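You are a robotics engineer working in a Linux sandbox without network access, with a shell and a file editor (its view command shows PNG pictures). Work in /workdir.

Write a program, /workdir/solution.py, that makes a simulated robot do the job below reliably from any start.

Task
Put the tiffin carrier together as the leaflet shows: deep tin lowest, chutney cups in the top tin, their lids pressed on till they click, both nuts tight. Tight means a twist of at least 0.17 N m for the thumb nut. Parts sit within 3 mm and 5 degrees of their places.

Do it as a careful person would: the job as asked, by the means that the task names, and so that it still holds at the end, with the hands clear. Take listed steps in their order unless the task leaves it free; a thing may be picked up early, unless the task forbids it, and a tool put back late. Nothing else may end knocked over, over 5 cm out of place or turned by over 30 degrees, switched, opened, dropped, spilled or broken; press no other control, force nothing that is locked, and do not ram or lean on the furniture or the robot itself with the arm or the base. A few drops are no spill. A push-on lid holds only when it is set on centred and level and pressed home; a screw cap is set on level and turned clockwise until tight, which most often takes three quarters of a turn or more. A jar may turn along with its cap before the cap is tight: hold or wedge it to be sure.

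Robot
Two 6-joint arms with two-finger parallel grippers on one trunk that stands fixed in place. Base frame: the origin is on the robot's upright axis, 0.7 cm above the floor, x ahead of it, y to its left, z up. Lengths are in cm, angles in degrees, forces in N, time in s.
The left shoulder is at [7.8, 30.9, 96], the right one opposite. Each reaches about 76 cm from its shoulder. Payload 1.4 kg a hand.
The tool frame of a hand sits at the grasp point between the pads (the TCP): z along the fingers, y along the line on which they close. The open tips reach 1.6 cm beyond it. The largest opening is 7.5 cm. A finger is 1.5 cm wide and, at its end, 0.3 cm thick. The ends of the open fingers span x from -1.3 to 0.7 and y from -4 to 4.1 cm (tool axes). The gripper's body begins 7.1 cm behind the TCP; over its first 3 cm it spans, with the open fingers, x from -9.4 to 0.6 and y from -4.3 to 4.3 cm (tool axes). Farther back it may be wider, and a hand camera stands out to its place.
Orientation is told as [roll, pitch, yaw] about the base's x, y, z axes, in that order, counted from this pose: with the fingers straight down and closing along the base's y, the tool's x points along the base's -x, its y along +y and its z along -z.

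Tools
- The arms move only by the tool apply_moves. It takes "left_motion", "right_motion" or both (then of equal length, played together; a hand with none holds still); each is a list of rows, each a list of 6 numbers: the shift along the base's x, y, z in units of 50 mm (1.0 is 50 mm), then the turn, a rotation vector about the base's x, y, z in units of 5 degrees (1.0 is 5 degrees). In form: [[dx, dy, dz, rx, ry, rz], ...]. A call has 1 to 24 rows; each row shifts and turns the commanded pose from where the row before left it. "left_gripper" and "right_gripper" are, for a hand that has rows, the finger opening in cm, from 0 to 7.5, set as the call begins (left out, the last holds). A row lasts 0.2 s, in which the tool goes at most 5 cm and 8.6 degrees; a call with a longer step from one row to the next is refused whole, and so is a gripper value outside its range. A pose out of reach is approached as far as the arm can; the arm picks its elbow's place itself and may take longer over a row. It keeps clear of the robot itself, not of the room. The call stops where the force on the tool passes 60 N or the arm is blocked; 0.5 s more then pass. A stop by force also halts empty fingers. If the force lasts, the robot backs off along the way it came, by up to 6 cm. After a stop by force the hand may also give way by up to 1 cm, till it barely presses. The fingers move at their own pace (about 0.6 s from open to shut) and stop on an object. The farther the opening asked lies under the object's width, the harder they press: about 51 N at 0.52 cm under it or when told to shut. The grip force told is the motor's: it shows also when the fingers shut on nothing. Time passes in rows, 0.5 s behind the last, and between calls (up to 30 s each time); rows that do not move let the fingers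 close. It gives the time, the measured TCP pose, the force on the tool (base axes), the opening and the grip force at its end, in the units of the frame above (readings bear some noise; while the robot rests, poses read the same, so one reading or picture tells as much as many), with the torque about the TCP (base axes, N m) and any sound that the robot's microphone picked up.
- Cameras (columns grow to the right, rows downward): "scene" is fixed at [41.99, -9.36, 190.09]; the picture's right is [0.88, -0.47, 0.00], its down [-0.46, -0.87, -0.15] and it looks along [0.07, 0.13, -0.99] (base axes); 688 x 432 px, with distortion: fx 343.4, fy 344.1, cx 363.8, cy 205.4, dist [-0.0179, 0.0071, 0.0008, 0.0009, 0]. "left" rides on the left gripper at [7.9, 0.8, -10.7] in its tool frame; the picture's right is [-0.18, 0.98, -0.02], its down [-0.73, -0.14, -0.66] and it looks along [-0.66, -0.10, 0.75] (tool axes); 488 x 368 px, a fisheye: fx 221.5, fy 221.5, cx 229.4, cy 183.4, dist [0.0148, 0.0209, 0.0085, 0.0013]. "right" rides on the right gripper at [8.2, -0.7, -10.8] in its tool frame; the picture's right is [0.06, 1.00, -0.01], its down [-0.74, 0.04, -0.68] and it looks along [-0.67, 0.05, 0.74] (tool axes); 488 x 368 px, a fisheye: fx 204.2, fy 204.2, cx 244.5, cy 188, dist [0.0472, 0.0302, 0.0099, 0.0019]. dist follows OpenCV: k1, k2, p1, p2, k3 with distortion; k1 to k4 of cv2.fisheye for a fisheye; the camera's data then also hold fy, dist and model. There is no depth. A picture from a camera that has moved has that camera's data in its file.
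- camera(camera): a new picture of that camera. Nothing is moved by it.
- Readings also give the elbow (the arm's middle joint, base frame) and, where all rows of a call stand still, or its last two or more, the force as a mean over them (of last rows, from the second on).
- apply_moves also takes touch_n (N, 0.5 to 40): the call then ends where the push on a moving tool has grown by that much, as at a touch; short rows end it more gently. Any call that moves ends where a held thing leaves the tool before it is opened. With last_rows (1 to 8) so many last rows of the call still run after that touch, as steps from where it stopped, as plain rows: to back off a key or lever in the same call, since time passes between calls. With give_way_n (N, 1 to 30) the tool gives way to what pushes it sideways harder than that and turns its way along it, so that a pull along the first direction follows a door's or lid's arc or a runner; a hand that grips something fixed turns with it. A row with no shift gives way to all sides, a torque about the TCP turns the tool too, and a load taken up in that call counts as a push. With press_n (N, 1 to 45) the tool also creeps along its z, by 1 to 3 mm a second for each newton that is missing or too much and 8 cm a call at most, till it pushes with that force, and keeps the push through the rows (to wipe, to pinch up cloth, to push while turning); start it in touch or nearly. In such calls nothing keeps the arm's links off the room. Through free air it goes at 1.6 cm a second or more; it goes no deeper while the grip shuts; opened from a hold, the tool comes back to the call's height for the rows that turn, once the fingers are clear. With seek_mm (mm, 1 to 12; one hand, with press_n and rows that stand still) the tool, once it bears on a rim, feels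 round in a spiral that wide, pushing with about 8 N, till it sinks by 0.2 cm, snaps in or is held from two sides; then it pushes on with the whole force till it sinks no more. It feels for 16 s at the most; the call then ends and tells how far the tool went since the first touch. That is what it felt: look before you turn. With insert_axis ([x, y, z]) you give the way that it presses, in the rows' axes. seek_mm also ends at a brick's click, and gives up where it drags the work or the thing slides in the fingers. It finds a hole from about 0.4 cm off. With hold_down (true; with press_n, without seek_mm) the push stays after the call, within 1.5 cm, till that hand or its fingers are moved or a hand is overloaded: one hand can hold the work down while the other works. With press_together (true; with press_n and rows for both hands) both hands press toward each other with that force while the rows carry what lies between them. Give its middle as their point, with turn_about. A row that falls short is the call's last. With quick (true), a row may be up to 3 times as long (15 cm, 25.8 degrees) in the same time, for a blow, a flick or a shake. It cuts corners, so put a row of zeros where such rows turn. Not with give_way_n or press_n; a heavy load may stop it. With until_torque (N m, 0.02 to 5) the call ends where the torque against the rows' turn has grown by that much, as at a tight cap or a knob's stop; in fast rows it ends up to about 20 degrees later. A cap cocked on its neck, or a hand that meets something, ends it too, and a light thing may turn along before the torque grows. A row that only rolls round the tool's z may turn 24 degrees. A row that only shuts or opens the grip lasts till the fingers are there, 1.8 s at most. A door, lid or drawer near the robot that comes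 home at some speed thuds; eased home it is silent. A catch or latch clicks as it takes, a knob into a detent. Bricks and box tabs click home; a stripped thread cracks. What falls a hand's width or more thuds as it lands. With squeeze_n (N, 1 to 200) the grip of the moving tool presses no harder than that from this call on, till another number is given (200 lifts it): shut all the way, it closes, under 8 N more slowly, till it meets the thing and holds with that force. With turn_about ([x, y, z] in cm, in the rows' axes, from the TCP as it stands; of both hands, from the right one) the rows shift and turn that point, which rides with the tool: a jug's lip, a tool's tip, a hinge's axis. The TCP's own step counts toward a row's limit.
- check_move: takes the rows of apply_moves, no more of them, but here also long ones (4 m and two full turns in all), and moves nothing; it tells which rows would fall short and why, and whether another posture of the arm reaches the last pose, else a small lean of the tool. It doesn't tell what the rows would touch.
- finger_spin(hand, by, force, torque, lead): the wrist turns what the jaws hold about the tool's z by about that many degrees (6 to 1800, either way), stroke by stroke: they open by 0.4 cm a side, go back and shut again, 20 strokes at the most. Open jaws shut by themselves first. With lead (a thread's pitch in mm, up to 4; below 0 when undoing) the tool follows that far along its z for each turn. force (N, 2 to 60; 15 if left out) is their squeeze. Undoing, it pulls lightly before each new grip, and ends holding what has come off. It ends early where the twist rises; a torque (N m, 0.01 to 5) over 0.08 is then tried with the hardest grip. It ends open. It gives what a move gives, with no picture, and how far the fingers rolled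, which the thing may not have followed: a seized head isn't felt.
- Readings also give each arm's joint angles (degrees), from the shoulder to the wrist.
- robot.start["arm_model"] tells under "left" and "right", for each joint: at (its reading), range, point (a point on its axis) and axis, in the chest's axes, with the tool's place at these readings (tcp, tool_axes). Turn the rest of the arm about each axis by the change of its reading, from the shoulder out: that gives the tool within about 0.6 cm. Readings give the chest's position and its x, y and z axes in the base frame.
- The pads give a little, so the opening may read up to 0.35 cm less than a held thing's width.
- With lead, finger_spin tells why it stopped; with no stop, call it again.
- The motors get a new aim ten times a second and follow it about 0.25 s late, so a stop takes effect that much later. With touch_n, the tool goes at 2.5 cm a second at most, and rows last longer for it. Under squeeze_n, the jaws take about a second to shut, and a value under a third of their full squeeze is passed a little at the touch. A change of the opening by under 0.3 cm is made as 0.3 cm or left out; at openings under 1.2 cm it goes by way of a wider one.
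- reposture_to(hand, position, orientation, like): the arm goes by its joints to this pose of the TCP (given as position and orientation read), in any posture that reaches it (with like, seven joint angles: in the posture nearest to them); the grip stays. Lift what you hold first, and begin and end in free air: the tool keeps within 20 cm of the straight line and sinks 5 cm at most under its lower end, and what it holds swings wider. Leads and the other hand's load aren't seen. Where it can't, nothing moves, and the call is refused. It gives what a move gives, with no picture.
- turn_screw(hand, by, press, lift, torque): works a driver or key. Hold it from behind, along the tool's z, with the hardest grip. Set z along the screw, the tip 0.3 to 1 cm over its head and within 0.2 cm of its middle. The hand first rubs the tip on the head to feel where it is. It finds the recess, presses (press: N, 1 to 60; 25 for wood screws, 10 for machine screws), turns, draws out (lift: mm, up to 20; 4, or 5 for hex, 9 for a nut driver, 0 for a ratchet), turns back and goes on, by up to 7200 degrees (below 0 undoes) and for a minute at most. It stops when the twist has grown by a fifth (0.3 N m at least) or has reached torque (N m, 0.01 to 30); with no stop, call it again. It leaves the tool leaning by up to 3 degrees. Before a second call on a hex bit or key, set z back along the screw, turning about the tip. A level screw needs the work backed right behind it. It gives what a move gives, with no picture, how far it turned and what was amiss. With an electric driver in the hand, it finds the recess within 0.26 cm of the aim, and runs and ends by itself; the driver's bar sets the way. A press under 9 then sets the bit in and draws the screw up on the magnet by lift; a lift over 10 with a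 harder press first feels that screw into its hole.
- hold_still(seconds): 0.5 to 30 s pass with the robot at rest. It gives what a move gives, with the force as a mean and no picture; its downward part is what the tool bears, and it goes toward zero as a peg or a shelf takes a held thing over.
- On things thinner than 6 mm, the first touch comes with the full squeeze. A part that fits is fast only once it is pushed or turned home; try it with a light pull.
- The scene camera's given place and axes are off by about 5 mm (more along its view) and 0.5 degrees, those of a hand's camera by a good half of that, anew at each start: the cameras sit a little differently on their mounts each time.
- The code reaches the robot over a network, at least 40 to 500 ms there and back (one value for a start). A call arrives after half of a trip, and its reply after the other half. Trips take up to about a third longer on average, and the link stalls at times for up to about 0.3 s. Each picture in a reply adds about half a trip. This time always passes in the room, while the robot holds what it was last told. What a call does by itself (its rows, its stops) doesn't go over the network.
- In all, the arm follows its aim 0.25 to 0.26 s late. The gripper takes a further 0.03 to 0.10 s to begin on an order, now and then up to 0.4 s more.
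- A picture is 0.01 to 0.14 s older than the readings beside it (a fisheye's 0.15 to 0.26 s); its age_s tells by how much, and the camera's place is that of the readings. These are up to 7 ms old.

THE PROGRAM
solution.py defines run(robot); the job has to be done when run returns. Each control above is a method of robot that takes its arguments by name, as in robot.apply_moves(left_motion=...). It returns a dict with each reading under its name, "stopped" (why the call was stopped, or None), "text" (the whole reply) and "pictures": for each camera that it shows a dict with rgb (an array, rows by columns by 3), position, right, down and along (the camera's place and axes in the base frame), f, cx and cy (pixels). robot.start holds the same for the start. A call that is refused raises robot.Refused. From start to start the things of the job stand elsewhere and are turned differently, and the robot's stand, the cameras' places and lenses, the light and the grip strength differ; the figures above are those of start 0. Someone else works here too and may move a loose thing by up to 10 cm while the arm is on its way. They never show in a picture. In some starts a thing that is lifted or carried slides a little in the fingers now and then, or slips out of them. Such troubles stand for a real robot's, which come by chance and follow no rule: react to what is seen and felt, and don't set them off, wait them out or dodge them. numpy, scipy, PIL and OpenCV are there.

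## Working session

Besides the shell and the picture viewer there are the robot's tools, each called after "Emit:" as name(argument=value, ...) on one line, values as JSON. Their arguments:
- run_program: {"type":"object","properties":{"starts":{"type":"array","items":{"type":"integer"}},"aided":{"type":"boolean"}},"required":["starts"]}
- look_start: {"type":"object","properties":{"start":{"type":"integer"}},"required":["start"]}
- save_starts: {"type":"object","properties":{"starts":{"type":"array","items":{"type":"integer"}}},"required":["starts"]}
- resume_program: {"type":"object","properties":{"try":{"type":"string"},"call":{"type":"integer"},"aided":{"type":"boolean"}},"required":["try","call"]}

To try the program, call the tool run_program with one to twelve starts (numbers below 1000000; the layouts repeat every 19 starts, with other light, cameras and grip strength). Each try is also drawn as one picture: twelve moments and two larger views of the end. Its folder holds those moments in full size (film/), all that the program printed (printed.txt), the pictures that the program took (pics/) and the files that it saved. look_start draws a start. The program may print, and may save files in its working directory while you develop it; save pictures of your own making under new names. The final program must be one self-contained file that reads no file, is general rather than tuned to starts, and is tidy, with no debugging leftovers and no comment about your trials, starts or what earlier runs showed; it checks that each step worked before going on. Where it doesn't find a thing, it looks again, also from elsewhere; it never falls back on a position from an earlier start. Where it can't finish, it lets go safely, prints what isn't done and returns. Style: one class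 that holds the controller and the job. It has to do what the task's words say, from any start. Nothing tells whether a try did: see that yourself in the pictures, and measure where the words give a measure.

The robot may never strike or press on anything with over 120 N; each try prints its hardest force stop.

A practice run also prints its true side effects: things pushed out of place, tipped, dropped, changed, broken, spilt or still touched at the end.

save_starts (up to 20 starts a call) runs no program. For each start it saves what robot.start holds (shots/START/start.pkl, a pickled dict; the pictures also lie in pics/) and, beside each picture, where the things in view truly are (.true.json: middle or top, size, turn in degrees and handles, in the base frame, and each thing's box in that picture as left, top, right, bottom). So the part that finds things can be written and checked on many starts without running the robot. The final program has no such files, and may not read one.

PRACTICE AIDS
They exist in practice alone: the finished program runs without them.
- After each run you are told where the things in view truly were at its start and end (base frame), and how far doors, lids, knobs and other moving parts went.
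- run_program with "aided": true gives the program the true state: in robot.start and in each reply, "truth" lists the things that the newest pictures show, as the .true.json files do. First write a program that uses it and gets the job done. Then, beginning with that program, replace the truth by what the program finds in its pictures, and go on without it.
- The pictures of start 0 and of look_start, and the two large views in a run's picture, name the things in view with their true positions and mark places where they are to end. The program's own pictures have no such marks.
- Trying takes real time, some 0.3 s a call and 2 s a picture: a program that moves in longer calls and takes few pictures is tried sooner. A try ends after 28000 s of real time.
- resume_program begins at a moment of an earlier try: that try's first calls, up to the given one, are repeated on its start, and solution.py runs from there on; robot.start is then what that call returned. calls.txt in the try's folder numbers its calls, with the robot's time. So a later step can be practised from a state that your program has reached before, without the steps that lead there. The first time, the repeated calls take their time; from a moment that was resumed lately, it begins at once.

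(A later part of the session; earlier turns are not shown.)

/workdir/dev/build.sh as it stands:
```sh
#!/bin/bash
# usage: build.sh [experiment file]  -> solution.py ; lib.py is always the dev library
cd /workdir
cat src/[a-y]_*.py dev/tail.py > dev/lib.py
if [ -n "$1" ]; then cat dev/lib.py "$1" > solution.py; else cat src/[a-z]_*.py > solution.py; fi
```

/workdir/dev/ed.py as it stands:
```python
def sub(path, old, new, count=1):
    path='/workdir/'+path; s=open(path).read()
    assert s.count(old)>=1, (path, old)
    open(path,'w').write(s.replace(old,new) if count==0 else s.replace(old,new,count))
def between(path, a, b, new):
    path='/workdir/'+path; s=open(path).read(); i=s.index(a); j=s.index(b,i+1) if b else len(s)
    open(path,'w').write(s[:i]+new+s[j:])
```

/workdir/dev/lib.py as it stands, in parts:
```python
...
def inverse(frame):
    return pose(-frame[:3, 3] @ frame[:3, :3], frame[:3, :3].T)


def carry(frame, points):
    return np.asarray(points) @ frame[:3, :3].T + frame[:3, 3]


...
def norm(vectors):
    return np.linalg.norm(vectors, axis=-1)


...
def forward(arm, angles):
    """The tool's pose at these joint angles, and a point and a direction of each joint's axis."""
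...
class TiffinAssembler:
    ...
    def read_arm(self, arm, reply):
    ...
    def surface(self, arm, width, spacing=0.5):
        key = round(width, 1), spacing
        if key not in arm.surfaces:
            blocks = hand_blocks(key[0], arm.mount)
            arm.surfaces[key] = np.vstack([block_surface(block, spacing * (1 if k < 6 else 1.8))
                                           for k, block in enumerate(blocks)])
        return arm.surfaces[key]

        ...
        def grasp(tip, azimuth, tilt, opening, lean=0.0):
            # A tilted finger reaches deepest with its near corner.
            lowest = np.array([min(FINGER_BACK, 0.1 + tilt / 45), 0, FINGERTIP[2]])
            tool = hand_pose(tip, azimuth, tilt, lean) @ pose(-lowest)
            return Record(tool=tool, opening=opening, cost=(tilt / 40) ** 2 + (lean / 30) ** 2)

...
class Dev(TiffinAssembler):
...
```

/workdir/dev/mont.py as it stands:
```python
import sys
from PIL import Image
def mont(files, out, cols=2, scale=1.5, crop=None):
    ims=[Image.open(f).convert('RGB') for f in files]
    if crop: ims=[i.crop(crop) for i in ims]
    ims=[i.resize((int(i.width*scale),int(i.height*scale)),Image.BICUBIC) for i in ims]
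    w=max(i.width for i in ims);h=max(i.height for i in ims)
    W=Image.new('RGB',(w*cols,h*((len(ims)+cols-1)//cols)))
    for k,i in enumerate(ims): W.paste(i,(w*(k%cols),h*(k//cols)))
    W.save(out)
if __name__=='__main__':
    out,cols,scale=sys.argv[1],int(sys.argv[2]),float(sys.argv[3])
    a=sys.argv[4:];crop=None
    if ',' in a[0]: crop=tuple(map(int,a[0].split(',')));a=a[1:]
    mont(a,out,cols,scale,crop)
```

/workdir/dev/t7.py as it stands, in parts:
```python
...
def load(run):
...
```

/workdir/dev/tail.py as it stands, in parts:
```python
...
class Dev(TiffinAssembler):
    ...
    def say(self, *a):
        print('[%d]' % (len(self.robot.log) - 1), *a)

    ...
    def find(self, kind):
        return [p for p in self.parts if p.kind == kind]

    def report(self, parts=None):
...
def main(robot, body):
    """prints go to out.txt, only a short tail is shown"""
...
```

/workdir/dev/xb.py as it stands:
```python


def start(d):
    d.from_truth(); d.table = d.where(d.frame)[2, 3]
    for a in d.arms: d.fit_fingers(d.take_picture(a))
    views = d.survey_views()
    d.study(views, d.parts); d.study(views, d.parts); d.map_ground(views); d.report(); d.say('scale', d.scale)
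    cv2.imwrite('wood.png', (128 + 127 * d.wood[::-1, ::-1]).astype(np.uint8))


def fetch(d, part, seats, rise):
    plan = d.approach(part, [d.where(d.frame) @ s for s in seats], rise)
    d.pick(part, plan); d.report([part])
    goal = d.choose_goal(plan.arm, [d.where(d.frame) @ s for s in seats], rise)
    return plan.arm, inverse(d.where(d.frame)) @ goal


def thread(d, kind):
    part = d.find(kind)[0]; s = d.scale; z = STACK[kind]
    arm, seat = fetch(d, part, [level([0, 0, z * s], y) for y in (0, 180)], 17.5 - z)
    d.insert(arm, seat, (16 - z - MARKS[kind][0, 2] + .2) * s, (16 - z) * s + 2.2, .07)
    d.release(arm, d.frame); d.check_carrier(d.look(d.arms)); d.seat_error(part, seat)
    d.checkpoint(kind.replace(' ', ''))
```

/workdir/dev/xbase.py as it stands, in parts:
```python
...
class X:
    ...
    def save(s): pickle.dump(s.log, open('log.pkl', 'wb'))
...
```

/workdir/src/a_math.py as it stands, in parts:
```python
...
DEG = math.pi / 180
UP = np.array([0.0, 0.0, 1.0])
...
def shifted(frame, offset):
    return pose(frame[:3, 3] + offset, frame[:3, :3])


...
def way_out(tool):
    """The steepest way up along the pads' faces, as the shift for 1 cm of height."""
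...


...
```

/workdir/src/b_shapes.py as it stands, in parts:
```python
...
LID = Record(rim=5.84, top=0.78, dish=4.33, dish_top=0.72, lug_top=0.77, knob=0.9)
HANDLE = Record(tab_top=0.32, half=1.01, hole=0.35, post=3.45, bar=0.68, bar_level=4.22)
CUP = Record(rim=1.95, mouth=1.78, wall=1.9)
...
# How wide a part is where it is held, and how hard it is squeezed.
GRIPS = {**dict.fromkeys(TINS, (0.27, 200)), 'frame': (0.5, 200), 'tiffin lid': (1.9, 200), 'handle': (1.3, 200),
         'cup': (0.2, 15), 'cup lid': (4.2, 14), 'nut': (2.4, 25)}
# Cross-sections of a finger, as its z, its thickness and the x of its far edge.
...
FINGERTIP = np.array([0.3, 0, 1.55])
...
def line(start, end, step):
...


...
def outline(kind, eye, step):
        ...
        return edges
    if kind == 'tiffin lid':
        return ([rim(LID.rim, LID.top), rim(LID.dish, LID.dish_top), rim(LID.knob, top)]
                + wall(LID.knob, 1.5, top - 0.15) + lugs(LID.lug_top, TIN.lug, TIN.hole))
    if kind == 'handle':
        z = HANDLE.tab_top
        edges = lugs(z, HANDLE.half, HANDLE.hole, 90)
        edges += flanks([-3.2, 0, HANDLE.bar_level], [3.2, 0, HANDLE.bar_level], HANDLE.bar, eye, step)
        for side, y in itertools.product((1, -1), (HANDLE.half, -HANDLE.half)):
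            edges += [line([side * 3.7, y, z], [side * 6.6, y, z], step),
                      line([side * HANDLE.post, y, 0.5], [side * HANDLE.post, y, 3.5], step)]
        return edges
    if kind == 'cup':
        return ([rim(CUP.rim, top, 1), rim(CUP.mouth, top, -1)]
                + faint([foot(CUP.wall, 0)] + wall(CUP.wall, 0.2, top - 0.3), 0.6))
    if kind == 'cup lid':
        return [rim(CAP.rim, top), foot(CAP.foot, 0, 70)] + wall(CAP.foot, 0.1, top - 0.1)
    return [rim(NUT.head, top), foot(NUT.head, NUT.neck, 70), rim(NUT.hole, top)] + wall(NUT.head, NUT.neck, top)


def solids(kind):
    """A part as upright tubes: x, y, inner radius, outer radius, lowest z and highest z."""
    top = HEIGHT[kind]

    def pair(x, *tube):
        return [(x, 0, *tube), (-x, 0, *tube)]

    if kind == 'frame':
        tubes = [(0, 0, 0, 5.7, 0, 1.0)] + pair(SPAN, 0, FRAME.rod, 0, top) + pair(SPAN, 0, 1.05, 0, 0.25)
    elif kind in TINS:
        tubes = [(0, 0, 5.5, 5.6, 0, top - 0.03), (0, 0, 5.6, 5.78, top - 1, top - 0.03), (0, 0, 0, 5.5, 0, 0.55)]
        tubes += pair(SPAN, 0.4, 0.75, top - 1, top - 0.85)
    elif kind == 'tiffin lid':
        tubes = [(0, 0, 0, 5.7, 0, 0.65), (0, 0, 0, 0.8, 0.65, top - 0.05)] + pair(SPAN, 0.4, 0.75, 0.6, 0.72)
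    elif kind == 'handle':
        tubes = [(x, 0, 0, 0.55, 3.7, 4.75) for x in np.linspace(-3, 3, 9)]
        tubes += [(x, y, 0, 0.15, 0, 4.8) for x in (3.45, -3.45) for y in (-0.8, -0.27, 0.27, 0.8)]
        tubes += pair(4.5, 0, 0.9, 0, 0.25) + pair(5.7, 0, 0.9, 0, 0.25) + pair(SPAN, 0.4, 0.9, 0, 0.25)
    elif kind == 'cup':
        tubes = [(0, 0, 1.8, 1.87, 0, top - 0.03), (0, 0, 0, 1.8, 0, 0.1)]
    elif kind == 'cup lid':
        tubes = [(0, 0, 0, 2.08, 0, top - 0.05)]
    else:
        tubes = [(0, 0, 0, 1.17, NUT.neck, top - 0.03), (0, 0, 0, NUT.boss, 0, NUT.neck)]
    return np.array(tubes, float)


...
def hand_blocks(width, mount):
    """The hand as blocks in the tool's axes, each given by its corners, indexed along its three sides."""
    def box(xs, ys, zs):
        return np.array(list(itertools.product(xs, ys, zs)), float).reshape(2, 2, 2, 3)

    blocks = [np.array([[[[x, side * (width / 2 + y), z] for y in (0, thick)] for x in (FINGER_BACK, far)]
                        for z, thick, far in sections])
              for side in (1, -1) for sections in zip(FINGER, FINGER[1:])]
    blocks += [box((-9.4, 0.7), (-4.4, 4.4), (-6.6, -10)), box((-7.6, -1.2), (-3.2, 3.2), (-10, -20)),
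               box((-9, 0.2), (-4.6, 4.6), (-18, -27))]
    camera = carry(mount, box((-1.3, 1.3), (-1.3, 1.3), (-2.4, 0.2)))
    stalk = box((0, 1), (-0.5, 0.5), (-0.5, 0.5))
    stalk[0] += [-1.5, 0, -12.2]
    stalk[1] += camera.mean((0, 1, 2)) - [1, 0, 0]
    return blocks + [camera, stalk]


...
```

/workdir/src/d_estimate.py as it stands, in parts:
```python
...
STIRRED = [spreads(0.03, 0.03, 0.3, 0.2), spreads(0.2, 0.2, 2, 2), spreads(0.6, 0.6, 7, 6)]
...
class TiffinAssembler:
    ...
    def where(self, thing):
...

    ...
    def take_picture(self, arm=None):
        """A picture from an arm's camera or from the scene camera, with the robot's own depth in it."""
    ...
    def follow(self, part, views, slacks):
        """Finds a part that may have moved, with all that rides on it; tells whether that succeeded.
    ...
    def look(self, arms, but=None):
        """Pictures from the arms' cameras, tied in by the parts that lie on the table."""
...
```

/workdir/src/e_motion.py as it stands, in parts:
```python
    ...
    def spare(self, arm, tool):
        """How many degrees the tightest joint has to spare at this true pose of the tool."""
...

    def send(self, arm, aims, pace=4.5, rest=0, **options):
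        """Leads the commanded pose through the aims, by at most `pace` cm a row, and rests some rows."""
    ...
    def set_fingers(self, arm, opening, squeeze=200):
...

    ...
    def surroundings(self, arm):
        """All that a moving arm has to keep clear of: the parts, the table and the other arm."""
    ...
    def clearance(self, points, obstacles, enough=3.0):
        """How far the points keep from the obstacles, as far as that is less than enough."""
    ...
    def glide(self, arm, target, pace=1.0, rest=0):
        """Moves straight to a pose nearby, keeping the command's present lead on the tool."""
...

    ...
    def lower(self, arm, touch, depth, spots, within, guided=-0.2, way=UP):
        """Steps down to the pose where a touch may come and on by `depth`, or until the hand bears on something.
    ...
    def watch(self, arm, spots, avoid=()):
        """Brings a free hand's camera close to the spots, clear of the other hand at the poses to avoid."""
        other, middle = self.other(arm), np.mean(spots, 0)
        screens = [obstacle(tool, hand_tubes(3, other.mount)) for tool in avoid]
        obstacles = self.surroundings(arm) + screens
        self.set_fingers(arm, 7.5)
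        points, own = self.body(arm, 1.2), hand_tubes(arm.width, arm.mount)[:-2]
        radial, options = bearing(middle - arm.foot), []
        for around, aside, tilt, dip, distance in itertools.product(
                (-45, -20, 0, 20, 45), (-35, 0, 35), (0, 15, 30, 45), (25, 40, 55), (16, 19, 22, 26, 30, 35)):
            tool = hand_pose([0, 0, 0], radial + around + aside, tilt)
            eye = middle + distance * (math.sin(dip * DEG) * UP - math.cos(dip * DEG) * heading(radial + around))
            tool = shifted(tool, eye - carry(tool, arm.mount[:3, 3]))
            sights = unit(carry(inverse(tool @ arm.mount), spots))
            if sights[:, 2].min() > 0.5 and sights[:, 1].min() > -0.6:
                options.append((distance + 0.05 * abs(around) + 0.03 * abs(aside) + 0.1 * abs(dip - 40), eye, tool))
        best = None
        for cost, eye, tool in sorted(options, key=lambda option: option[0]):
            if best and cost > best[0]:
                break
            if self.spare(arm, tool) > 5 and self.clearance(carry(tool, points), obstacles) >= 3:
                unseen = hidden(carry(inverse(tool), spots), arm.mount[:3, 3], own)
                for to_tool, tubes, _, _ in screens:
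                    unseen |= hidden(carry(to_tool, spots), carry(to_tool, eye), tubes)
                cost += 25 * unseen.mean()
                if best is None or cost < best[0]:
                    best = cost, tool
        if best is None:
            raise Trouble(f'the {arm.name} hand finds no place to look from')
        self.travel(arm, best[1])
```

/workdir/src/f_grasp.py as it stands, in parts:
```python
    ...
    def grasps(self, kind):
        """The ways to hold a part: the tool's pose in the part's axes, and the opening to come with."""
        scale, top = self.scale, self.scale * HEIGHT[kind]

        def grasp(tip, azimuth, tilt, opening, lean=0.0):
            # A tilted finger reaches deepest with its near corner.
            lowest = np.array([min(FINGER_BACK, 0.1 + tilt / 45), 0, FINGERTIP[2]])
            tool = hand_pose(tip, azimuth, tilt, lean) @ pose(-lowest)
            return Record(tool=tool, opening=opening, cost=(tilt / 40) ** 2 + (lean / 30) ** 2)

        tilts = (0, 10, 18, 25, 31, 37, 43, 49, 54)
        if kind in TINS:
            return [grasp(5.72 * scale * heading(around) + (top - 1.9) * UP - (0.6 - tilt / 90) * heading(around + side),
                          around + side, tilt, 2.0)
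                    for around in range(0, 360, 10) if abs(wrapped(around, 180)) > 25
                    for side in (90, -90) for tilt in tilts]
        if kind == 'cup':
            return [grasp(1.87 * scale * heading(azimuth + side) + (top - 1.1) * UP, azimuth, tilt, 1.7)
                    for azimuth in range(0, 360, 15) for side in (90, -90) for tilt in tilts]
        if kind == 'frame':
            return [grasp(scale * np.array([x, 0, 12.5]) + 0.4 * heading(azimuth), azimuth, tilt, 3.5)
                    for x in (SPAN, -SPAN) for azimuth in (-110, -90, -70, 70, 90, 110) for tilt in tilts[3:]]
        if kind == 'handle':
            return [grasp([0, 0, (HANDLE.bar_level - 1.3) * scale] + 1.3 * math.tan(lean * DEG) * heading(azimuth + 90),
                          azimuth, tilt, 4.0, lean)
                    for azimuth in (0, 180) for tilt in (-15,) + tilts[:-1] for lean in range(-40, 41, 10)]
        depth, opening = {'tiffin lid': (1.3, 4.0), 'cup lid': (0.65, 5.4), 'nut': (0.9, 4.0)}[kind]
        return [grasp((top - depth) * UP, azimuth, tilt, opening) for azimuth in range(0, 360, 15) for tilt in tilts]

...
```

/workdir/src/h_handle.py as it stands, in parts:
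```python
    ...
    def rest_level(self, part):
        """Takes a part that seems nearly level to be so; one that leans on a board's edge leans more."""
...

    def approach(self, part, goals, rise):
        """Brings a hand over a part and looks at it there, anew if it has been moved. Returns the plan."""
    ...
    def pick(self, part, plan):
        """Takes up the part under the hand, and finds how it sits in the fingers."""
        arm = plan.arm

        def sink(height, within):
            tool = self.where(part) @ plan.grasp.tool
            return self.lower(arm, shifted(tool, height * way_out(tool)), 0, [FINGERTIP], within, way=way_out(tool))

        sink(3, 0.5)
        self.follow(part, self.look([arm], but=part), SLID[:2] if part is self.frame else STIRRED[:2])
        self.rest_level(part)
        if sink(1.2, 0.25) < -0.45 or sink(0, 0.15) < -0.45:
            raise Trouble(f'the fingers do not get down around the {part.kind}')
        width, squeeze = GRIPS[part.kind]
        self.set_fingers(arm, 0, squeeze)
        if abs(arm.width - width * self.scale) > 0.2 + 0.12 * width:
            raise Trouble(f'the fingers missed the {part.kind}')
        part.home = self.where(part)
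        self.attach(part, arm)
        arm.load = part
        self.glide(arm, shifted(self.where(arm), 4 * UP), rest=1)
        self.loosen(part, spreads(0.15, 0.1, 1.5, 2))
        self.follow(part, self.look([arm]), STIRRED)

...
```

View /workdir/v/a.png

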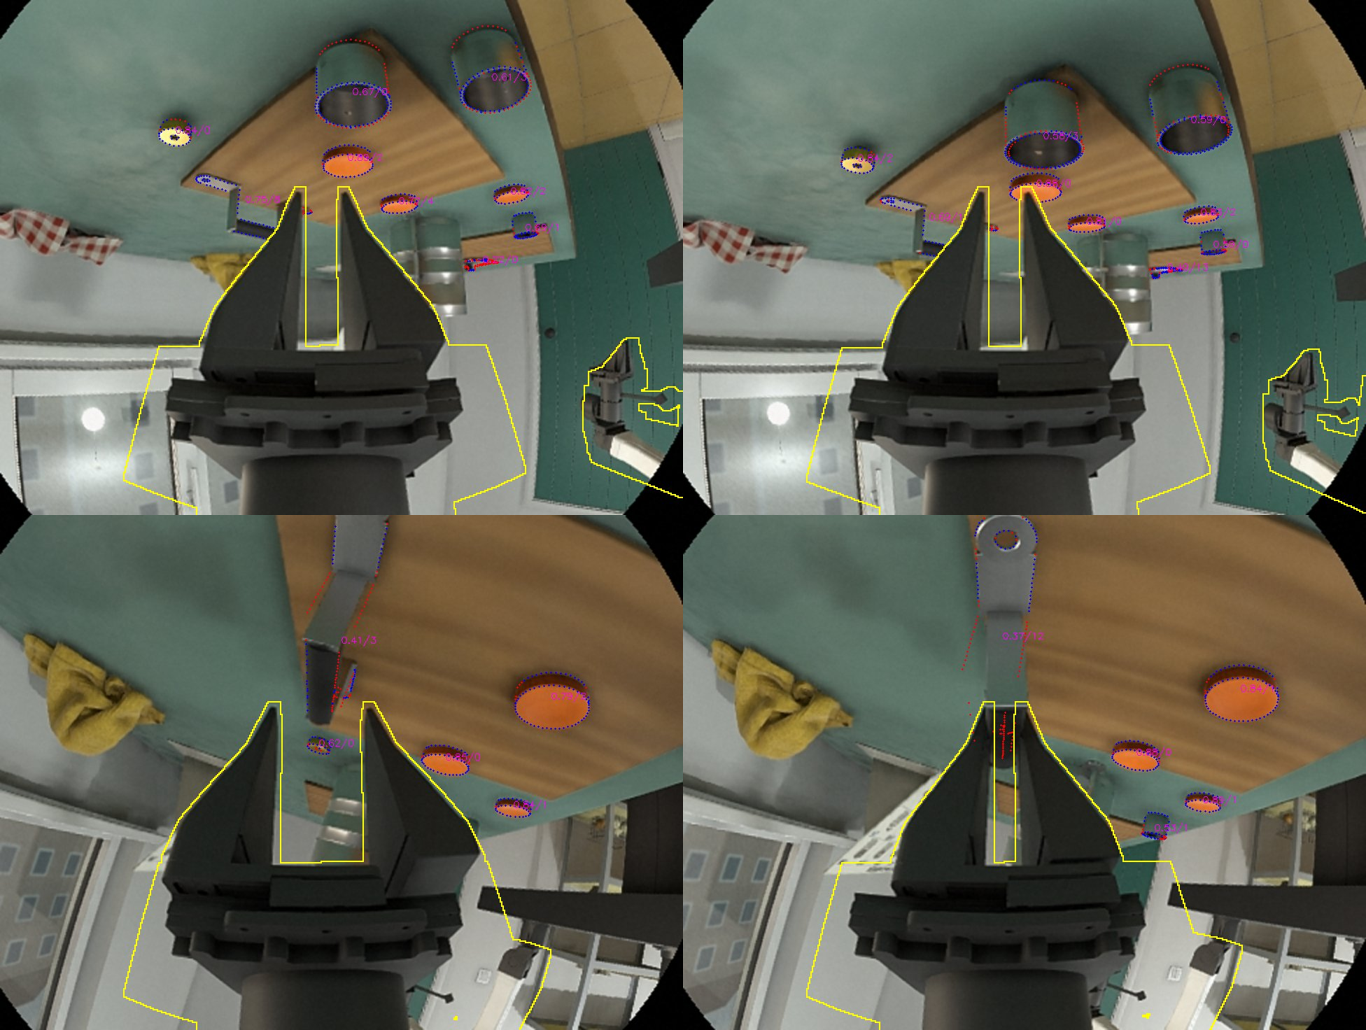

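```bash
cd /workdir/dev && cat > pic.py <<'E'
import pickle,sys,cv2,numpy as np,vis0
def get(run,i):
    L=pickle.load(open(f'/workdir/runs/{run}/log.pkl','rb')) if run not in get.c else get.c[run]; get.c[run]=L
    return np.asarray(list(L[i][2]['pictures'].values())[0]['rgb'])
get.c={}
if __name__=='__main__':
    ims=[]
    for a in sys.argv[2:]:
        run,i,x,y,w=a.split(','); x,y,w=int(x),int(y),int(w)
        im=get(run,int(i))[max(0,y-w):y+w,max(0,x-w):x+w]
        ims.append(cv2.resize(im,(440,440),interpolation=cv2.INTER_CUBIC))
    vis0.save('/workdir/v/a.png',ims,int(sys.argv[1]))
E
python3 pic.py 3 011_start17,520,170,85,85 013_start10,15,245,80,80 013_start10,31,230,95,95
```

```text
(no output)
```

View /workdir/v/a.png

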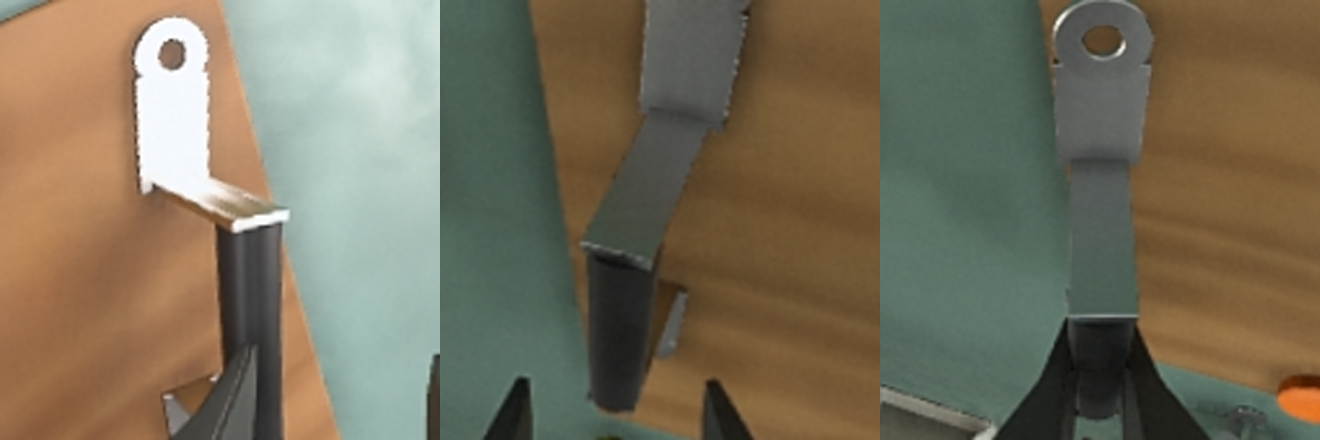

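```bash
cd /workdir/dev && python3 - <<'E'
from ed import *
sub('src/b_shapes.py',"""        for side, y in itertools.product((1, -1), (HANDLE.half, -HANDLE.half)):
            edges += [line([side * 3.7, y, z], [side * 6.6, y, z], step),
                      line([side * HANDLE.post, y, 0.5], [side * HANDLE.post, y, 3.5], step)]
""","""        for side, flank in itertools.product((1, -1), repeat=2):
            x, y = side * HANDLE.post, flank * HANDLE.post_half
            edges += [line([side * 3.7, flank * HANDLE.half, z], [side * 6.3, flank * HANDLE.half, z], step),
                      line([x, y, 0.5], [x, y, top - 0.2], step), line([x, 0, top], [x, y, top], step)]
""")
sub('src/b_shapes.py',"post=3.45, bar","post=3.45, post_half=0.72, bar")
sub('src/b_shapes.py',"for y in (-0.8, -0.27, 0.27, 0.8)]","for y in (-0.5, -0.25, 0, 0.25, 0.5)]")
sub('src/b_shapes.py',"'cup': (0.2, 15)","'cup': (0.45, 15)")
sub('src/h_handle.py',"> 0.2 + 0.12 * width:","> 0.25 + 0.1 * width:")
E
cat xb.py > x10.py; cat >> x10.py <<'E'
def body(d):
    part = d.find('handle')[0]; G = d.grasps
    d.grasps = lambda k: [g for g in G(k) if abs(abs(g.tool[2, 1]) - math.sin(40 * DEG)) < .02]
    plan = d.approach(part, [d.where(part)], 3); arm = plan.arm
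    for h in (3, 1.2, 0):
        tool = d.where(part) @ plan.grasp.tool
        d.lower(arm, shifted(tool, h * way_out(tool)), 0, [FINGERTIP], .2, way=way_out(tool))
        if h == 3: d.follow(part, d.look([arm], but=part), STIRRED[:2]); d.rest_level(part)
    for sq in (4, 8, 15, 30, 200):
        d.set_fingers(arm, 0, sq); d.send(arm, [], rest=4); d.take_picture(arm); d.say(sq, arm.width, arm.grip); d.report([part])
    d.glide(arm, shifted(d.where(arm), 4 * UP), rest=1); d.take_picture(arm); d.say(arm.width); d.report([part])


def run(robot):
    main(robot, body)
E
cd ..; dev/build.sh dev/x10.py
```

```text
(no output)
```

Emit:
resume_program(try="011_start10", call=397, aided=true)

```text
start 10: the program ran to its end; ended at 420 s after 46 calls; force stops 0; side effects: tf handle is still touched; picture: runs/014_start10/film.png
truly, at the start (base frame, cm): tiffin frame middle [55.7, -0.4, 81.6], turned -103.0 degrees; deep tiffin tin middle [44.7, 32.2, 77.4], turned -3.0 degrees; shallow tiffin tin middle [42.6, 18.3, 76.5], turned 150.0 degrees; top tiffin tin middle [60.2, 18.3, 77.1], turned -45.0 degrees; tiffin lid middle [60.1, 34.5, 75.9], turned 144.0 degrees; tiffin handle middle [62.8, -26.8, 77.1], turned 88.0 degrees; chutney cup middle [44.0, -34.9, 76.2], turned -105.0 degrees; chutney cup middle [41.6, 4.8, 75.4], turned 60.0 degrees; chutney cup middle [37.8, -30.8, 75.4], turned 80.0 degrees; cup lid middle [53.0, -14.8, 75.1], turned -52.0 degrees; cup lid middle [51.0, -26.6, 75.1], turned 67.0 degrees; cup lid middle [41.3, -7.3, 74.3], turned -71.0 degrees; thumb nut middle [56.8, -39.1, 74.6], turned 124.0 degrees; thumb nut middle [64.4, -7.7, 74.6], turned 17.0 degrees; cup board middle [53.5, -24.0, 74.3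], turned -87.0 degrees; tin board middle [52.8, 25.7, 74.3], turned -90.0 degrees
truly, at the end (base frame, cm): tiffin frame middle [56.2, -0.8, 81.6], turned -101.0 degrees; deep tiffin tin middle [56.2, -0.8, 77.5], turned -101.0 degrees; shallow tiffin tin middle [56.2, -0.8, 81.7], turned 79.0 degrees; top tiffin tin middle [56.2, -0.9, 85.6], turned -101.0 degrees; tiffin lid middle [56.2, -0.9, 88.6], turned 79.0 degrees; tiffin handle middle [62.4, -27.0, 79.8], turned 88.0 degrees; chutney cup middle [44.0, -34.9, 76.2], turned -105.0 degrees; chutney cup middle [41.6, 4.8, 75.4], turned 60.0 degrees; chutney cup middle [37.8, -30.8, 75.4], turned 80.0 degrees; cup lid middle [53.0, -14.8, 75.1], turned -52.0 degrees; cup lid middle [51.0, -26.6, 75.1], turned 67.0 degrees; cup lid middle [41.3, -7.3, 74.3], turned -71.0 degrees; thumb nut middle [56.8, -39.1, 74.6], turned 124.0 degrees; thumb nut middle [64.4, -7.7, 74.6], turned 17.0 degrees; cup board middle [53.5, -24.0, 74.3], turned -87.0 degrees; checked cloth middle [97.4, -46.5, 75.6], its own corners [[97.0, -37.1, 74.0], [100.5, -46.6, 74.2], [101.2, -61.4, 74.0], [92.7, -43.9, 74.1]], 26% lying open
w 0.6 tilt 0.5
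[38]   shut 1.71 30.6
[40] 30 1.71 30.6
[40] handle      true [62.9, -26.8, 77.1] 88.0 0 err [ 0.01 -0.08 -0.27] yaw 0.6 tilt 0.5
[41]   shut 1.68 53.9
[43] 200 1.68 54.0
[43] handle      true [62.9, -26.8, 77.1] 88.0 0 err [ 0.01 -0.08 -0.27] yaw 0.6 tilt 0.5
[46] 1.68
[46] handle      true [62.4, -27.0, 79.8] 88.0 1 err [ 0.51  0.12 -2.97] yaw 0.6 tilt 0.5
[46] real 34 s, cpu 1 s
```

```bash
cd /workdir/runs && cut -c1-160 014_start10/out.txt; cd ..; dev/build.sh dev/x9.py
```

```text
[0] resumed /workdir/runs/011_start10/cp_tiffinlid.pkl 0.07728656901082132
[0] plan handle right cost 3.1 tilt 40 0.0s
[5]     follow handle [0.68, 0.68, 0.69] moved [-0.04  0.02  0.03] [ 0.5  0.  -0.1] 
[15]     lower 0.11 of 0.00 in 10 calls miss [-0.24  0.03] lag [-0.11  0.11  0.11]
[17]     follow handle [0.71, 0.73] moved [ 0. -0. -0.] [ 0.2 -0.3  0. ] 
[24]     lower -0.01 of 0.00 in 7 calls miss [ 0.14 -0.01] lag [-0.09  0.02  0.25]
[28]     lower -0.05 of 0.00 in 4 calls miss [-0.03 -0.02] lag [-0.1   0.04  0.16]
[29]   shut 1.76 6.5
[31] 4 1.76 6.6
[31] handle      true [62.9, -26.8, 77.1] 88.0 0 err [ 0.01 -0.08 -0.27] yaw 0.6 tilt 0.5
[32]   shut 1.76 6.3
[34] 8 1.76 7.2
[34] handle      true [62.9, -26.8, 77.1] 88.0 0 err [ 0.01 -0.08 -0.27] yaw 0.6 tilt 0.5
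[35]   shut 1.74 14.1
[37] 15 1.74 15.0
[37] handle      true [62.9, -26.8, 77.1] 88.0 0 err [ 0.01 -0.08 -0.27] yaw 0.6 tilt 0.5
[38]   shut 1.71 30.6
[40] 30 1.71 30.6
[40] handle      true [62.9, -26.8, 77.1] 88.0 0 err [ 0.01 -0.08 -0.27] yaw 0.6 tilt 0.5
[41]   shut 1.68 53.9
[43] 200 1.68 54.0
[43] handle      true [62.9, -26.8, 77.1] 88.0 0 err [ 0.01 -0.08 -0.27] yaw 0.6 tilt 0.5
[46] 1.68
[46] handle      true [62.4, -27.0, 79.8] 88.0 1 err [ 0.51  0.12 -2.97] yaw 0.6 tilt 0.5
[46] real 34 s, cpu 1 s
```

Emit:
resume_program(try="011_start10", call=323, aided=true)

```text
start 10: the program ran to its end; ended at 350 s after 38 calls; force stops 0; side effects: tf cup0 is still touched; picture: runs/015_start10/film.png
truly, at the start (base frame, cm): tiffin frame middle [55.7, -0.4, 81.6], turned -103.0 degrees; deep tiffin tin middle [44.7, 32.2, 77.4], turned -3.0 degrees; shallow tiffin tin middle [42.6, 18.3, 76.5], turned 150.0 degrees; top tiffin tin middle [60.2, 18.3, 77.1], turned -45.0 degrees; tiffin lid middle [60.1, 34.5, 75.9], turned 144.0 degrees; tiffin handle middle [62.8, -26.8, 77.1], turned 88.0 degrees; chutney cup middle [44.0, -34.9, 76.2], turned -105.0 degrees; chutney cup middle [41.6, 4.8, 75.4], turned 60.0 degrees; chutney cup middle [37.8, -30.8, 75.4], turned 80.0 degrees; cup lid middle [53.0, -14.8, 75.1], turned -52.0 degrees; cup lid middle [51.0, -26.6, 75.1], turned 67.0 degrees; cup lid middle [41.3, -7.3, 74.3], turned -71.0 degrees; thumb nut middle [56.8, -39.1, 74.6], turned 124.0 degrees; thumb nut middle [64.4, -7.7, 74.6], turned 17.0 degrees; cup board middle [53.5, -24.0, 74.3], turned -87.0 degrees; tin board middle [52.8, 25.7, 74.3], turned -90.0 degrees
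truly, at the end (base frame, cm): tiffin frame middle [56.1, -0.7, 81.6], turned -101.0 degrees; deep tiffin tin middle [56.2, -0.8, 77.5], turned -101.0 degrees; shallow tiffin tin middle [56.2, -0.8, 81.7], turned 79.0 degrees; top tiffin tin middle [56.2, -0.8, 85.6], turned -101.0 degrees; tiffin lid middle [60.1, 34.5, 75.9], turned 144.0 degrees; tiffin handle middle [62.8, -26.8, 77.1], turned 88.0 degrees; chutney cup middle [53.4, -0.3, 89.8], turned -89.0 degrees; chutney cup middle [41.6, 4.8, 75.4], turned 60.0 degrees; chutney cup middle [37.8, -30.8, 75.4], turned 80.0 degrees; cup lid middle [53.0, -14.8, 75.1], turned -52.0 degrees; cup lid middle [51.0, -26.6, 75.1], turned 67.0 degrees; cup lid middle [41.3, -7.3, 74.3], turned -71.0 degrees; thumb nut middle [64.4, -7.7, 74.6], turned 17.0 degrees; tin board middle [52.8, 25.7, 74.3], turned -90.0 degrees; cup board middle [53.5, -24.0, 74.3], turned -87.0 degrees
~~~~~^^^^^^^^^^^^^^^^^^^^^^^^^^^^^^^^^^^^^^^^^^^^^
  File "solution.py", line 1009, in lower
    self.send(arm, [advanced(arm.aim, step)])
    ~~~~~~~~~^^^^^^^^^^^^^^^^^^^^^^^^^^^^^^^^
  File "solution.py", line 888, in send
    raise Trouble(f'the {arm.name} arm was stopped: {reply["stopped"] or "out of reach"}')
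<run_path>.Trouble: the right arm was stopped: out of reach
[38] real 36 s, cpu 3 s
```

```bash
cd /workdir/runs && grep -v "frame  \|follow frame" 015_start10/out.txt | cut -c1-150 | tail -90
```

```text
[0] resumed /workdir/runs/011_start10/cp_toptin.pkl 0.04576491222541866
[0] plan cup right cost 2.3 tilt 37 0.3s
[5]     follow cup [0.62, 0.64, 0.64] moved [-0.03 -0.01 -0.01] [0. 0. 0.] 
[12]     lower -0.02 of 0.00 in 7 calls miss [-0.04 -0.03] lag [ 0.07 -0.08  0.22]
[14]     follow cup [0.54, 0.55] moved [-0.02 -0.02 -0.02] [-0.3  0.1 -0. ] 
[19]     lower 0.01 of 0.00 in 5 calls miss [0.   0.01] lag [ 0.02 -0.1   0.15]
[25]     lower 0.17 of 0.00 in 6 calls miss [-0.06  0.12] lag [ 0.09 -0.07  0.04]
[26]   shut 0.59 16.6
[29]     follow cup [0.63, 0.61, 0.62] moved [ 0.09 -0.02  0.02] [ 0.7  0.8 -0. ] 
[29] cup         true [44.0, -34.8, 79.8] -108.0 2 err [-0.11 -0.1  -0.07] yaw 3.0 tilt 1.5
[36]     follow cup [0.6, 0.61, 0.62] moved [0.06 0.02 0.04] [ 0.4 -0.1  0. ] 
Traceback (most recent call last):
  File "solution.py", line 1414, in main
    try: body(d)
         ~~~~^^^
  File "solution.py", line 1496, in body
    if d.stage == 'toptin': cups(d); lids(d)
                            ~~~~^^^
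  File "solution.py", line 1471, in cups
    d.insert(arm, seat, .42, 6.3, .08)
    ~~~~~~~~^^^^^^^^^^^^^^^^^^^^^^^^^^
  File "solution.py", line 1269, in insert
    self.lower(arm, above(entry + 1.1), 0, spots(), 0.2)
    ~~~~~~~~~~^^^^^^^^^^^^^^^^^^^^^^^^^^^^^^^^^^^^^^^^^^
  File "solution.py", line 1358, in lower
    n = len(self.robot.log); r = TiffinAssembler.lower(self, arm, touch, depth, spots, within, **k)
                                 ~~~~~~~~~~~~~~~~~~~~~^^^^^^^^^^^^^^^^^^^^^^^^^^^^^^^^^^^^^^^^^^^^^
  File "solution.py", line 1009, in lower
    self.send(arm, [advanced(arm.aim, step)])
    ~~~~~~~~~^^^^^^^^^^^^^^^^^^^^^^^^^^^^^^^^
  File "solution.py", line 888, in send
    raise Trouble(f'the {arm.name} arm was stopped: {reply["stopped"] or "out of reach"}')
<run_path>.Trouble: the right arm was stopped: out of reach
[38] real 36 s, cpu 3 s
```

```bash
cd /workdir/dev && cat > q.py <<'E'
from lib import *
L=pickle.load(open('/workdir/runs/015_start10/log.pkl','rb'))
for i in range(30,39):
    n,kw,r=L[i]
    if n=='camera': print(i,'cam'); continue
    print(i,list(kw),r['right_position'],r['right_orientation'],r['right_joint angles'],r['left_position'],[l for l in r['text'].split('\n') if 'reach' in l])
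print(L[38][1])
E
python3 q.py; grep -n "reach" ../runs/015_start10/out.txt | head -3 | cut -c1-500
```

```text
30 ['right_motion'] [54.97, -1.46, 93.03] [-1.8, -35.8, 67.3] [26.6, 52.3, 0.0, 43.8, 54.2, 69.1, -34.5] [22.97, 48.96, 99.9] []
31 ['left_motion', 'squeeze_n', 'left_gripper'] [54.9, -1.39, 92.95] [-1.7, -35.7, 67.3] [26.7, 52.3, 0.0, 43.9, 54.1, 69.1, -34.5] [22.83, 48.99, 99.92] []
32 ['left_motion'] [54.9, -1.39, 92.95] [-1.7, -35.7, 67.3] [26.7, 52.3, 0.0, 43.9, 54.1, 69.1, -34.5] [44.4, 26.77, 86.91] []
33 ['left_motion'] [54.9, -1.4, 92.96] [-1.7, -35.7, 67.3] [26.7, 52.3, 0.0, 43.9, 54.1, 69.1, -34.5] [44.34, 12.31, 82.57] []
34 ['left_motion'] [54.9, -1.39, 92.95] [-1.7, -35.7, 67.3] [26.7, 52.3, 0.0, 43.9, 54.1, 69.1, -34.5] [44.43, 12.35, 82.6] []
35 cam
36 cam
37 ['right_motion'] [54.87, -1.33, 92.07] [-1.7, -35.6, 67.3] [26.8, 52.0, 0.0, 46.5, 51.9, 69.1, -34.4] [44.43, 12.36, 82.6] []
38 ['right_motion'] [54.85, -1.3, 91.6] [-2.1, -35.9, 67.6] [26.8, 51.2, 0.0, 49.1, 49.7, 69.2, -34.5] [44.43, 12.36, 82.6] ['right hand out of reach, approached as far as the arm can: row 1 (row 1: the arm would meet the other arm; short by 0.4 cm and 0.0 degrees)']
{'right_motion': [[np.float64(0.0022807972095449714), np.float64(0.0073153287700598035), np.float64(-0.18000000000000113), np.float64(-0.0019234155590398371), np.float64(-0.045382153899398134), np.float64(0.011114172976788166)]]}
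33:    raise Trouble(f'the {arm.name} arm was stopped: {reply["stopped"] or "out of reach"}')
34:<run_path>.Trouble: the right arm was stopped: out of reach
```

```bash
cd /workdir/dev && cat > q.py <<'E'
from lib import *
L=pickle.load(open('/workdir/runs/015_start10/log.pkl','rb'))
S=pickle.load(open('/workdir/runs/011_start10/cp_toptin.pkl','rb')); d=Dev.__new__(Dev); vars(d).update(S)
r=L[38][2]
for a in d.arms: d.read_arm(a,r)
print(r['left_orientation'],r['left_joint angles'])
P=[]
for a in d.arms:
    _,pts,_=forward(a,a.angles); P.append(carry(a.reading,d.surface(a,a.width))); print(a.name,pts[2:].round(1).tolist(),a.reading[:3,3],(a.reading@a.mount)[:3,3])
D=norm(P[0][:,None]-P[1][None]); i,j=np.unravel_index(D.argmin(),D.shape); print(D.min(),carry(inverse(d.left.reading),P[0][i]),carry(inverse(d.right.reading),P[1][j]))
E
python3 q.py; cd ../runs/015_start10; ls film | tail -3; python3 ../../dev/mont.py ../../v/a.png 2 0.7 ov_0035.jpg ov_0036.jpg
```

```text
[-2.7, -1.2, -112.2] [30.0, 43.1, 0.0, 80.5, 58.9, 88.4, -82.3]
left [[23.4, 20.0, 115.3], [43.9, 8.1, 106.7], [47.0, 6.3, 99.1], [43.4, 8.3, 95.8]] [44.43 12.36 82.6 ] [49.31 19.56 93.11]
right [[26.2, -19.8, 112.5], [48.6, -8.5, 114.1], [55.0, -5.3, 109.6], [52.8, -4.9, 104.8]] [54.85 -1.3  91.6 ] [ 49.69 -13.12  95.59]
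4.39094316777996 [ -7.33   4.6  -22.91] [ -9.4   4.4 -10. ]
09_338s.png
10_350s.png
11_350s.png
```

View /workdir/v/a.png

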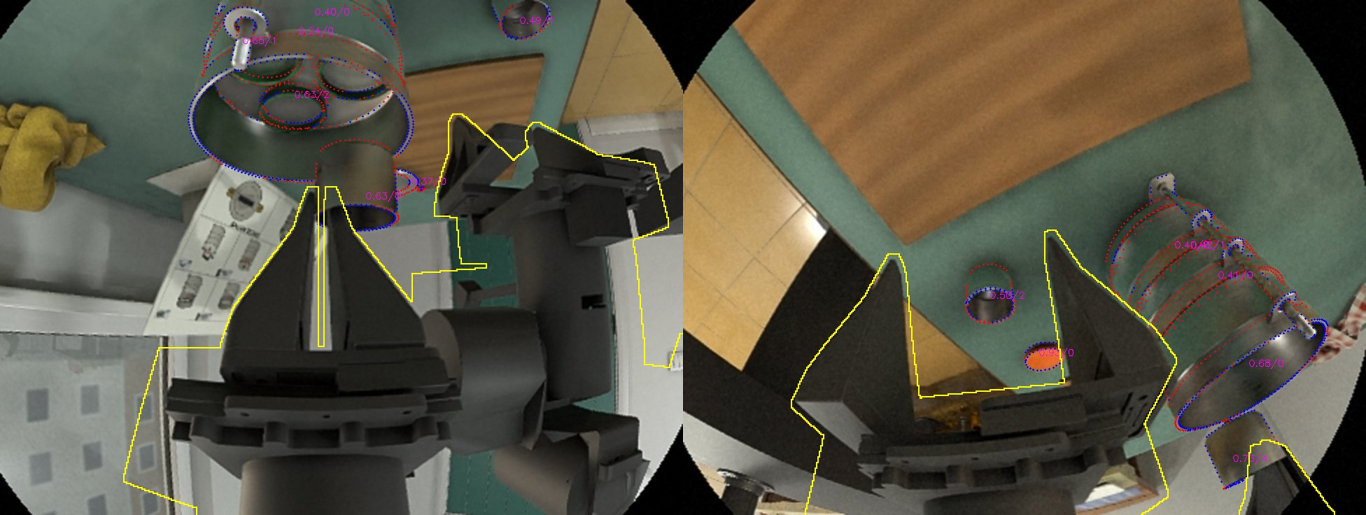

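```bash
cd /workdir/dev && python3 - <<'E'
from ed import *
sub('src/e_motion.py',"        obstacles = self.surroundings(arm) + screens\n","        obstacles = self.surroundings(arm)\n")
sub('src/e_motion.py',"""            if self.spare(arm, tool) > 5 and self.clearance(carry(tool, points), obstacles) >= 3:
""","""            hand = carry(tool, points)
            if self.spare(arm, tool) > 5 and self.clearance(hand, obstacles) >= 3 and self.clearance(hand, screens, 6) >= 6:
""")
sub('src/b_shapes.py',"box((-9, 0.2), (-4.6, 4.6), (-18, -27))]","box((-9.5, 0.7), (-5.2, 5.2), (-18, -30))]")
sub('src/f_grasp.py',"""            return [grasp([0, 0, (HANDLE""","""            # The bar is square: it is held by two faces or by two edges, and turns in the fingers otherwise.
            return [grasp([0, 0, (HANDLE""")
sub('src/f_grasp.py',"for lean in range(-40, 41, 10)]","for lean in (-41, 0, 41)]")
sub('src/b_shapes.py',"'handle': (1.3, 200)","'handle': (1.5, 200)")
E
cd ..; dev/build.sh dev/x9.py
```

```text
(no output)
```

Emit:
resume_program(try="011_start10", call=323, aided=true)

```text
start 10: the program ran to its end; ended at 384 s after 87 calls; force stops 0; side effects: tf cup0 is still touched; picture: runs/016_start10/film.png
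truly, at the start (base frame, cm): tiffin frame middle [55.7, -0.4, 81.6], turned -103.0 degrees; deep tiffin tin middle [44.7, 32.2, 77.4], turned -3.0 degrees; shallow tiffin tin middle [42.6, 18.3, 76.5], turned 150.0 degrees; top tiffin tin middle [60.2, 18.3, 77.1], turned -45.0 degrees; tiffin lid middle [60.1, 34.5, 75.9], turned 144.0 degrees; tiffin handle middle [62.8, -26.8, 77.1], turned 88.0 degrees; chutney cup middle [44.0, -34.9, 76.2], turned -105.0 degrees; chutney cup middle [41.6, 4.8, 75.4], turned 60.0 degrees; chutney cup middle [37.8, -30.8, 75.4], turned 80.0 degrees; cup lid middle [53.0, -14.8, 75.1], turned -52.0 degrees; cup lid middle [51.0, -26.6, 75.1], turned 67.0 degrees; cup lid middle [41.3, -7.3, 74.3], turned -71.0 degrees; thumb nut middle [56.8, -39.1, 74.6], turned 124.0 degrees; thumb nut middle [64.4, -7.7, 74.6], turned 17.0 degrees; cup board middle [53.5, -24.0, 74.3], turned -87.0 degrees; tin board middle [52.8, 25.7, 74.3], turned -90.0 degrees
truly, at the end (base frame, cm): tiffin frame middle [56.7, -0.9, 81.6], turned -101.0 degrees; deep tiffin tin middle [56.8, -0.9, 77.5], turned -101.0 degrees; shallow tiffin tin middle [56.8, -0.9, 81.7], turned 79.0 degrees; top tiffin tin middle [56.8, -0.9, 85.6], turned -101.0 degrees; tiffin lid middle [60.1, 34.5, 75.9], turned 144.0 degrees; tiffin handle middle [62.8, -26.8, 77.1], turned 88.0 degrees; chutney cup middle [54.0, -0.3, 85.5], turned -105.0 degrees; chutney cup middle [41.6, 4.8, 75.4], turned 60.0 degrees; chutney cup middle [37.8, -30.8, 75.4], turned 80.0 degrees; cup lid middle [53.0, -14.8, 75.1], turned -52.0 degrees; cup lid middle [51.0, -26.6, 75.1], turned 67.0 degrees; cup lid middle [41.3, -7.3, 74.3], turned -71.0 degrees; thumb nut middle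 [56.8, -39.1, 74.6], turned 124.0 degrees; thumb nut middle [64.4, -7.7, 74.6], turned 17.0 degrees; cup board middle [53.5, -24.0, 74.3], turned -87.0 degrees; tin board middle [52.8, 25.7, 74.3], turned -90.0 degrees
lution.py", line 1276, in insert
    self.check_both(arm)
    ~~~~~~~~~~~~~~~^^^^^
  File "solution.py", line 1245, in check_both
    self.check_load(arm, views)
    ~~~~~~~~~~~~~~~^^^^^^^^^^^^
  File "solution.py", line 1204, in check_load
    raise Trouble(f'the {arm.load.kind} is not seen in the {arm.name} hand')
<run_path>.Trouble: the cup is not seen in the right hand
[87] real 96 s, cpu 5 s
```

Emit:
resume_program(try="011_start10", call=397, aided=true)

```text
start 10: the program ran to its end; ended at 374 s after 0 calls; force stops 0; side effects: none; picture: runs/017_start10/film.png
truly, at the start (base frame, cm): tiffin frame middle [55.7, -0.4, 81.6], turned -103.0 degrees; deep tiffin tin middle [44.7, 32.2, 77.4], turned -3.0 degrees; shallow tiffin tin middle [42.6, 18.3, 76.5], turned 150.0 degrees; top tiffin tin middle [60.2, 18.3, 77.1], turned -45.0 degrees; tiffin lid middle [60.1, 34.5, 75.9], turned 144.0 degrees; tiffin handle middle [62.8, -26.8, 77.1], turned 88.0 degrees; chutney cup middle [44.0, -34.9, 76.2], turned -105.0 degrees; chutney cup middle [41.6, 4.8, 75.4], turned 60.0 degrees; chutney cup middle [37.8, -30.8, 75.4], turned 80.0 degrees; cup lid middle [53.0, -14.8, 75.1], turned -52.0 degrees; cup lid middle [51.0, -26.6, 75.1], turned 67.0 degrees; cup lid middle [41.3, -7.3, 74.3], turned -71.0 degrees; thumb nut middle [56.8, -39.1, 74.6], turned 124.0 degrees; thumb nut middle [64.4, -7.7, 74.6], turned 17.0 degrees; cup board middle [53.5, -24.0, 74.3], turned -87.0 degrees; tin board middle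 [52.8, 25.7, 74.3], turned -90.0 degrees
truly, at the end (base frame, cm): tiffin frame middle [56.2, -0.8, 81.6], turned -101.0 degrees; deep tiffin tin middle [56.2, -0.8, 77.5], turned -101.0 degrees; shallow tiffin tin middle [56.2, -0.8, 81.7], turned 79.0 degrees; top tiffin tin middle [56.2, -0.9, 85.6], turned -101.0 degrees; tiffin lid middle [56.2, -0.9, 88.6], turned 79.0 degrees; tiffin handle middle [62.8, -26.8, 77.1], turned 88.0 degrees; chutney cup middle [44.0, -34.9, 76.2], turned -105.0 degrees; chutney cup middle [41.6, 4.8, 75.4], turned 60.0 degrees; chutney cup middle [37.8, -30.8, 75.4], turned 80.0 degrees; cup lid middle [53.0, -14.8, 75.1], turned -52.0 degrees; cup lid middle [51.0, -26.6, 75.1], turned 67.0 degrees; cup lid middle [41.3, -7.3, 74.3], turned -71.0 degrees; thumb nut middle [56.8, -39.1, 74.6], turned 124.0 degrees; thumb nut middle [64.4, -7.7, 74.6], turned 17.0 degrees; cup board middle [53.5, -24.0, 74.3], turned -87.0 degrees; tin board middle [52.8, 25.7, 74.3], turned -90.0 degrees
l([0, 0, z * s], y) for y in (0, 180)], 17.5 - z)
                ~~~~~^^^^^^^^^^^^^^^^^^^^^^^^^^^^^^^^^^^^^^^^^^^^^^^^^^^^^^^^^^^^^^^^
  File "solution.py", line 1433, in fetch
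    d.pick(part, plan); d.report([part])
    ~~~~~~^^^^^^^^^^^^
  File "solution.py", line 1180, in pick
    arm = plan.arm
          ^^^^^^^^
AttributeError: 'NoneType' object has no attribute 'arm'
[0] real 0 s, cpu 0 s
```

```bash
cd /workdir/runs && for r in 016 017; do grep -v "frame  \|follow\|of 0.00\|^  " ${r}_start10/out.txt | cut -c1-150 | tail -60; done
```

```text
[0] resumed /workdir/runs/011_start10/cp_toptin.pkl 0.04576491222541866
[0] plan cup right cost 2.3 tilt 37 0.3s
[25]   shut 0.53 17.1
[28] cup         true [44.1, -34.8, 79.8] -109.0 2 err [-0.18 -0.18 -0.05] yaw 4.0 tilt 1.6
[64]     lower 0.54 of 2.40 in 17 calls miss [0.15 0.18] lag [ 0.02 -0.03  1.39]
[67]   seat error cup [0.72 1.41] z/s 11.88
[67] cup         true [53.6, -0.1, 85.3] -105.0 1 err [-0.62  0.42  1.39] yaw 4.7 tilt 11.4
[84]     lower -1.20 of 2.40 in 13 calls miss [0.17 0.01] lag [-0.48  0.73  1.64]
Traceback (most recent call last):
<run_path>.Trouble: the cup is not seen in the right hand
[87] real 96 s, cpu 5 s
[0] resumed /workdir/runs/011_start10/cp_tiffinlid.pkl 0.07728656901082132
[0] plan handle None 0.1s
Traceback (most recent call last):
AttributeError: 'NoneType' object has no attribute 'arm'
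[0] real 0 s, cpu 0 s
```

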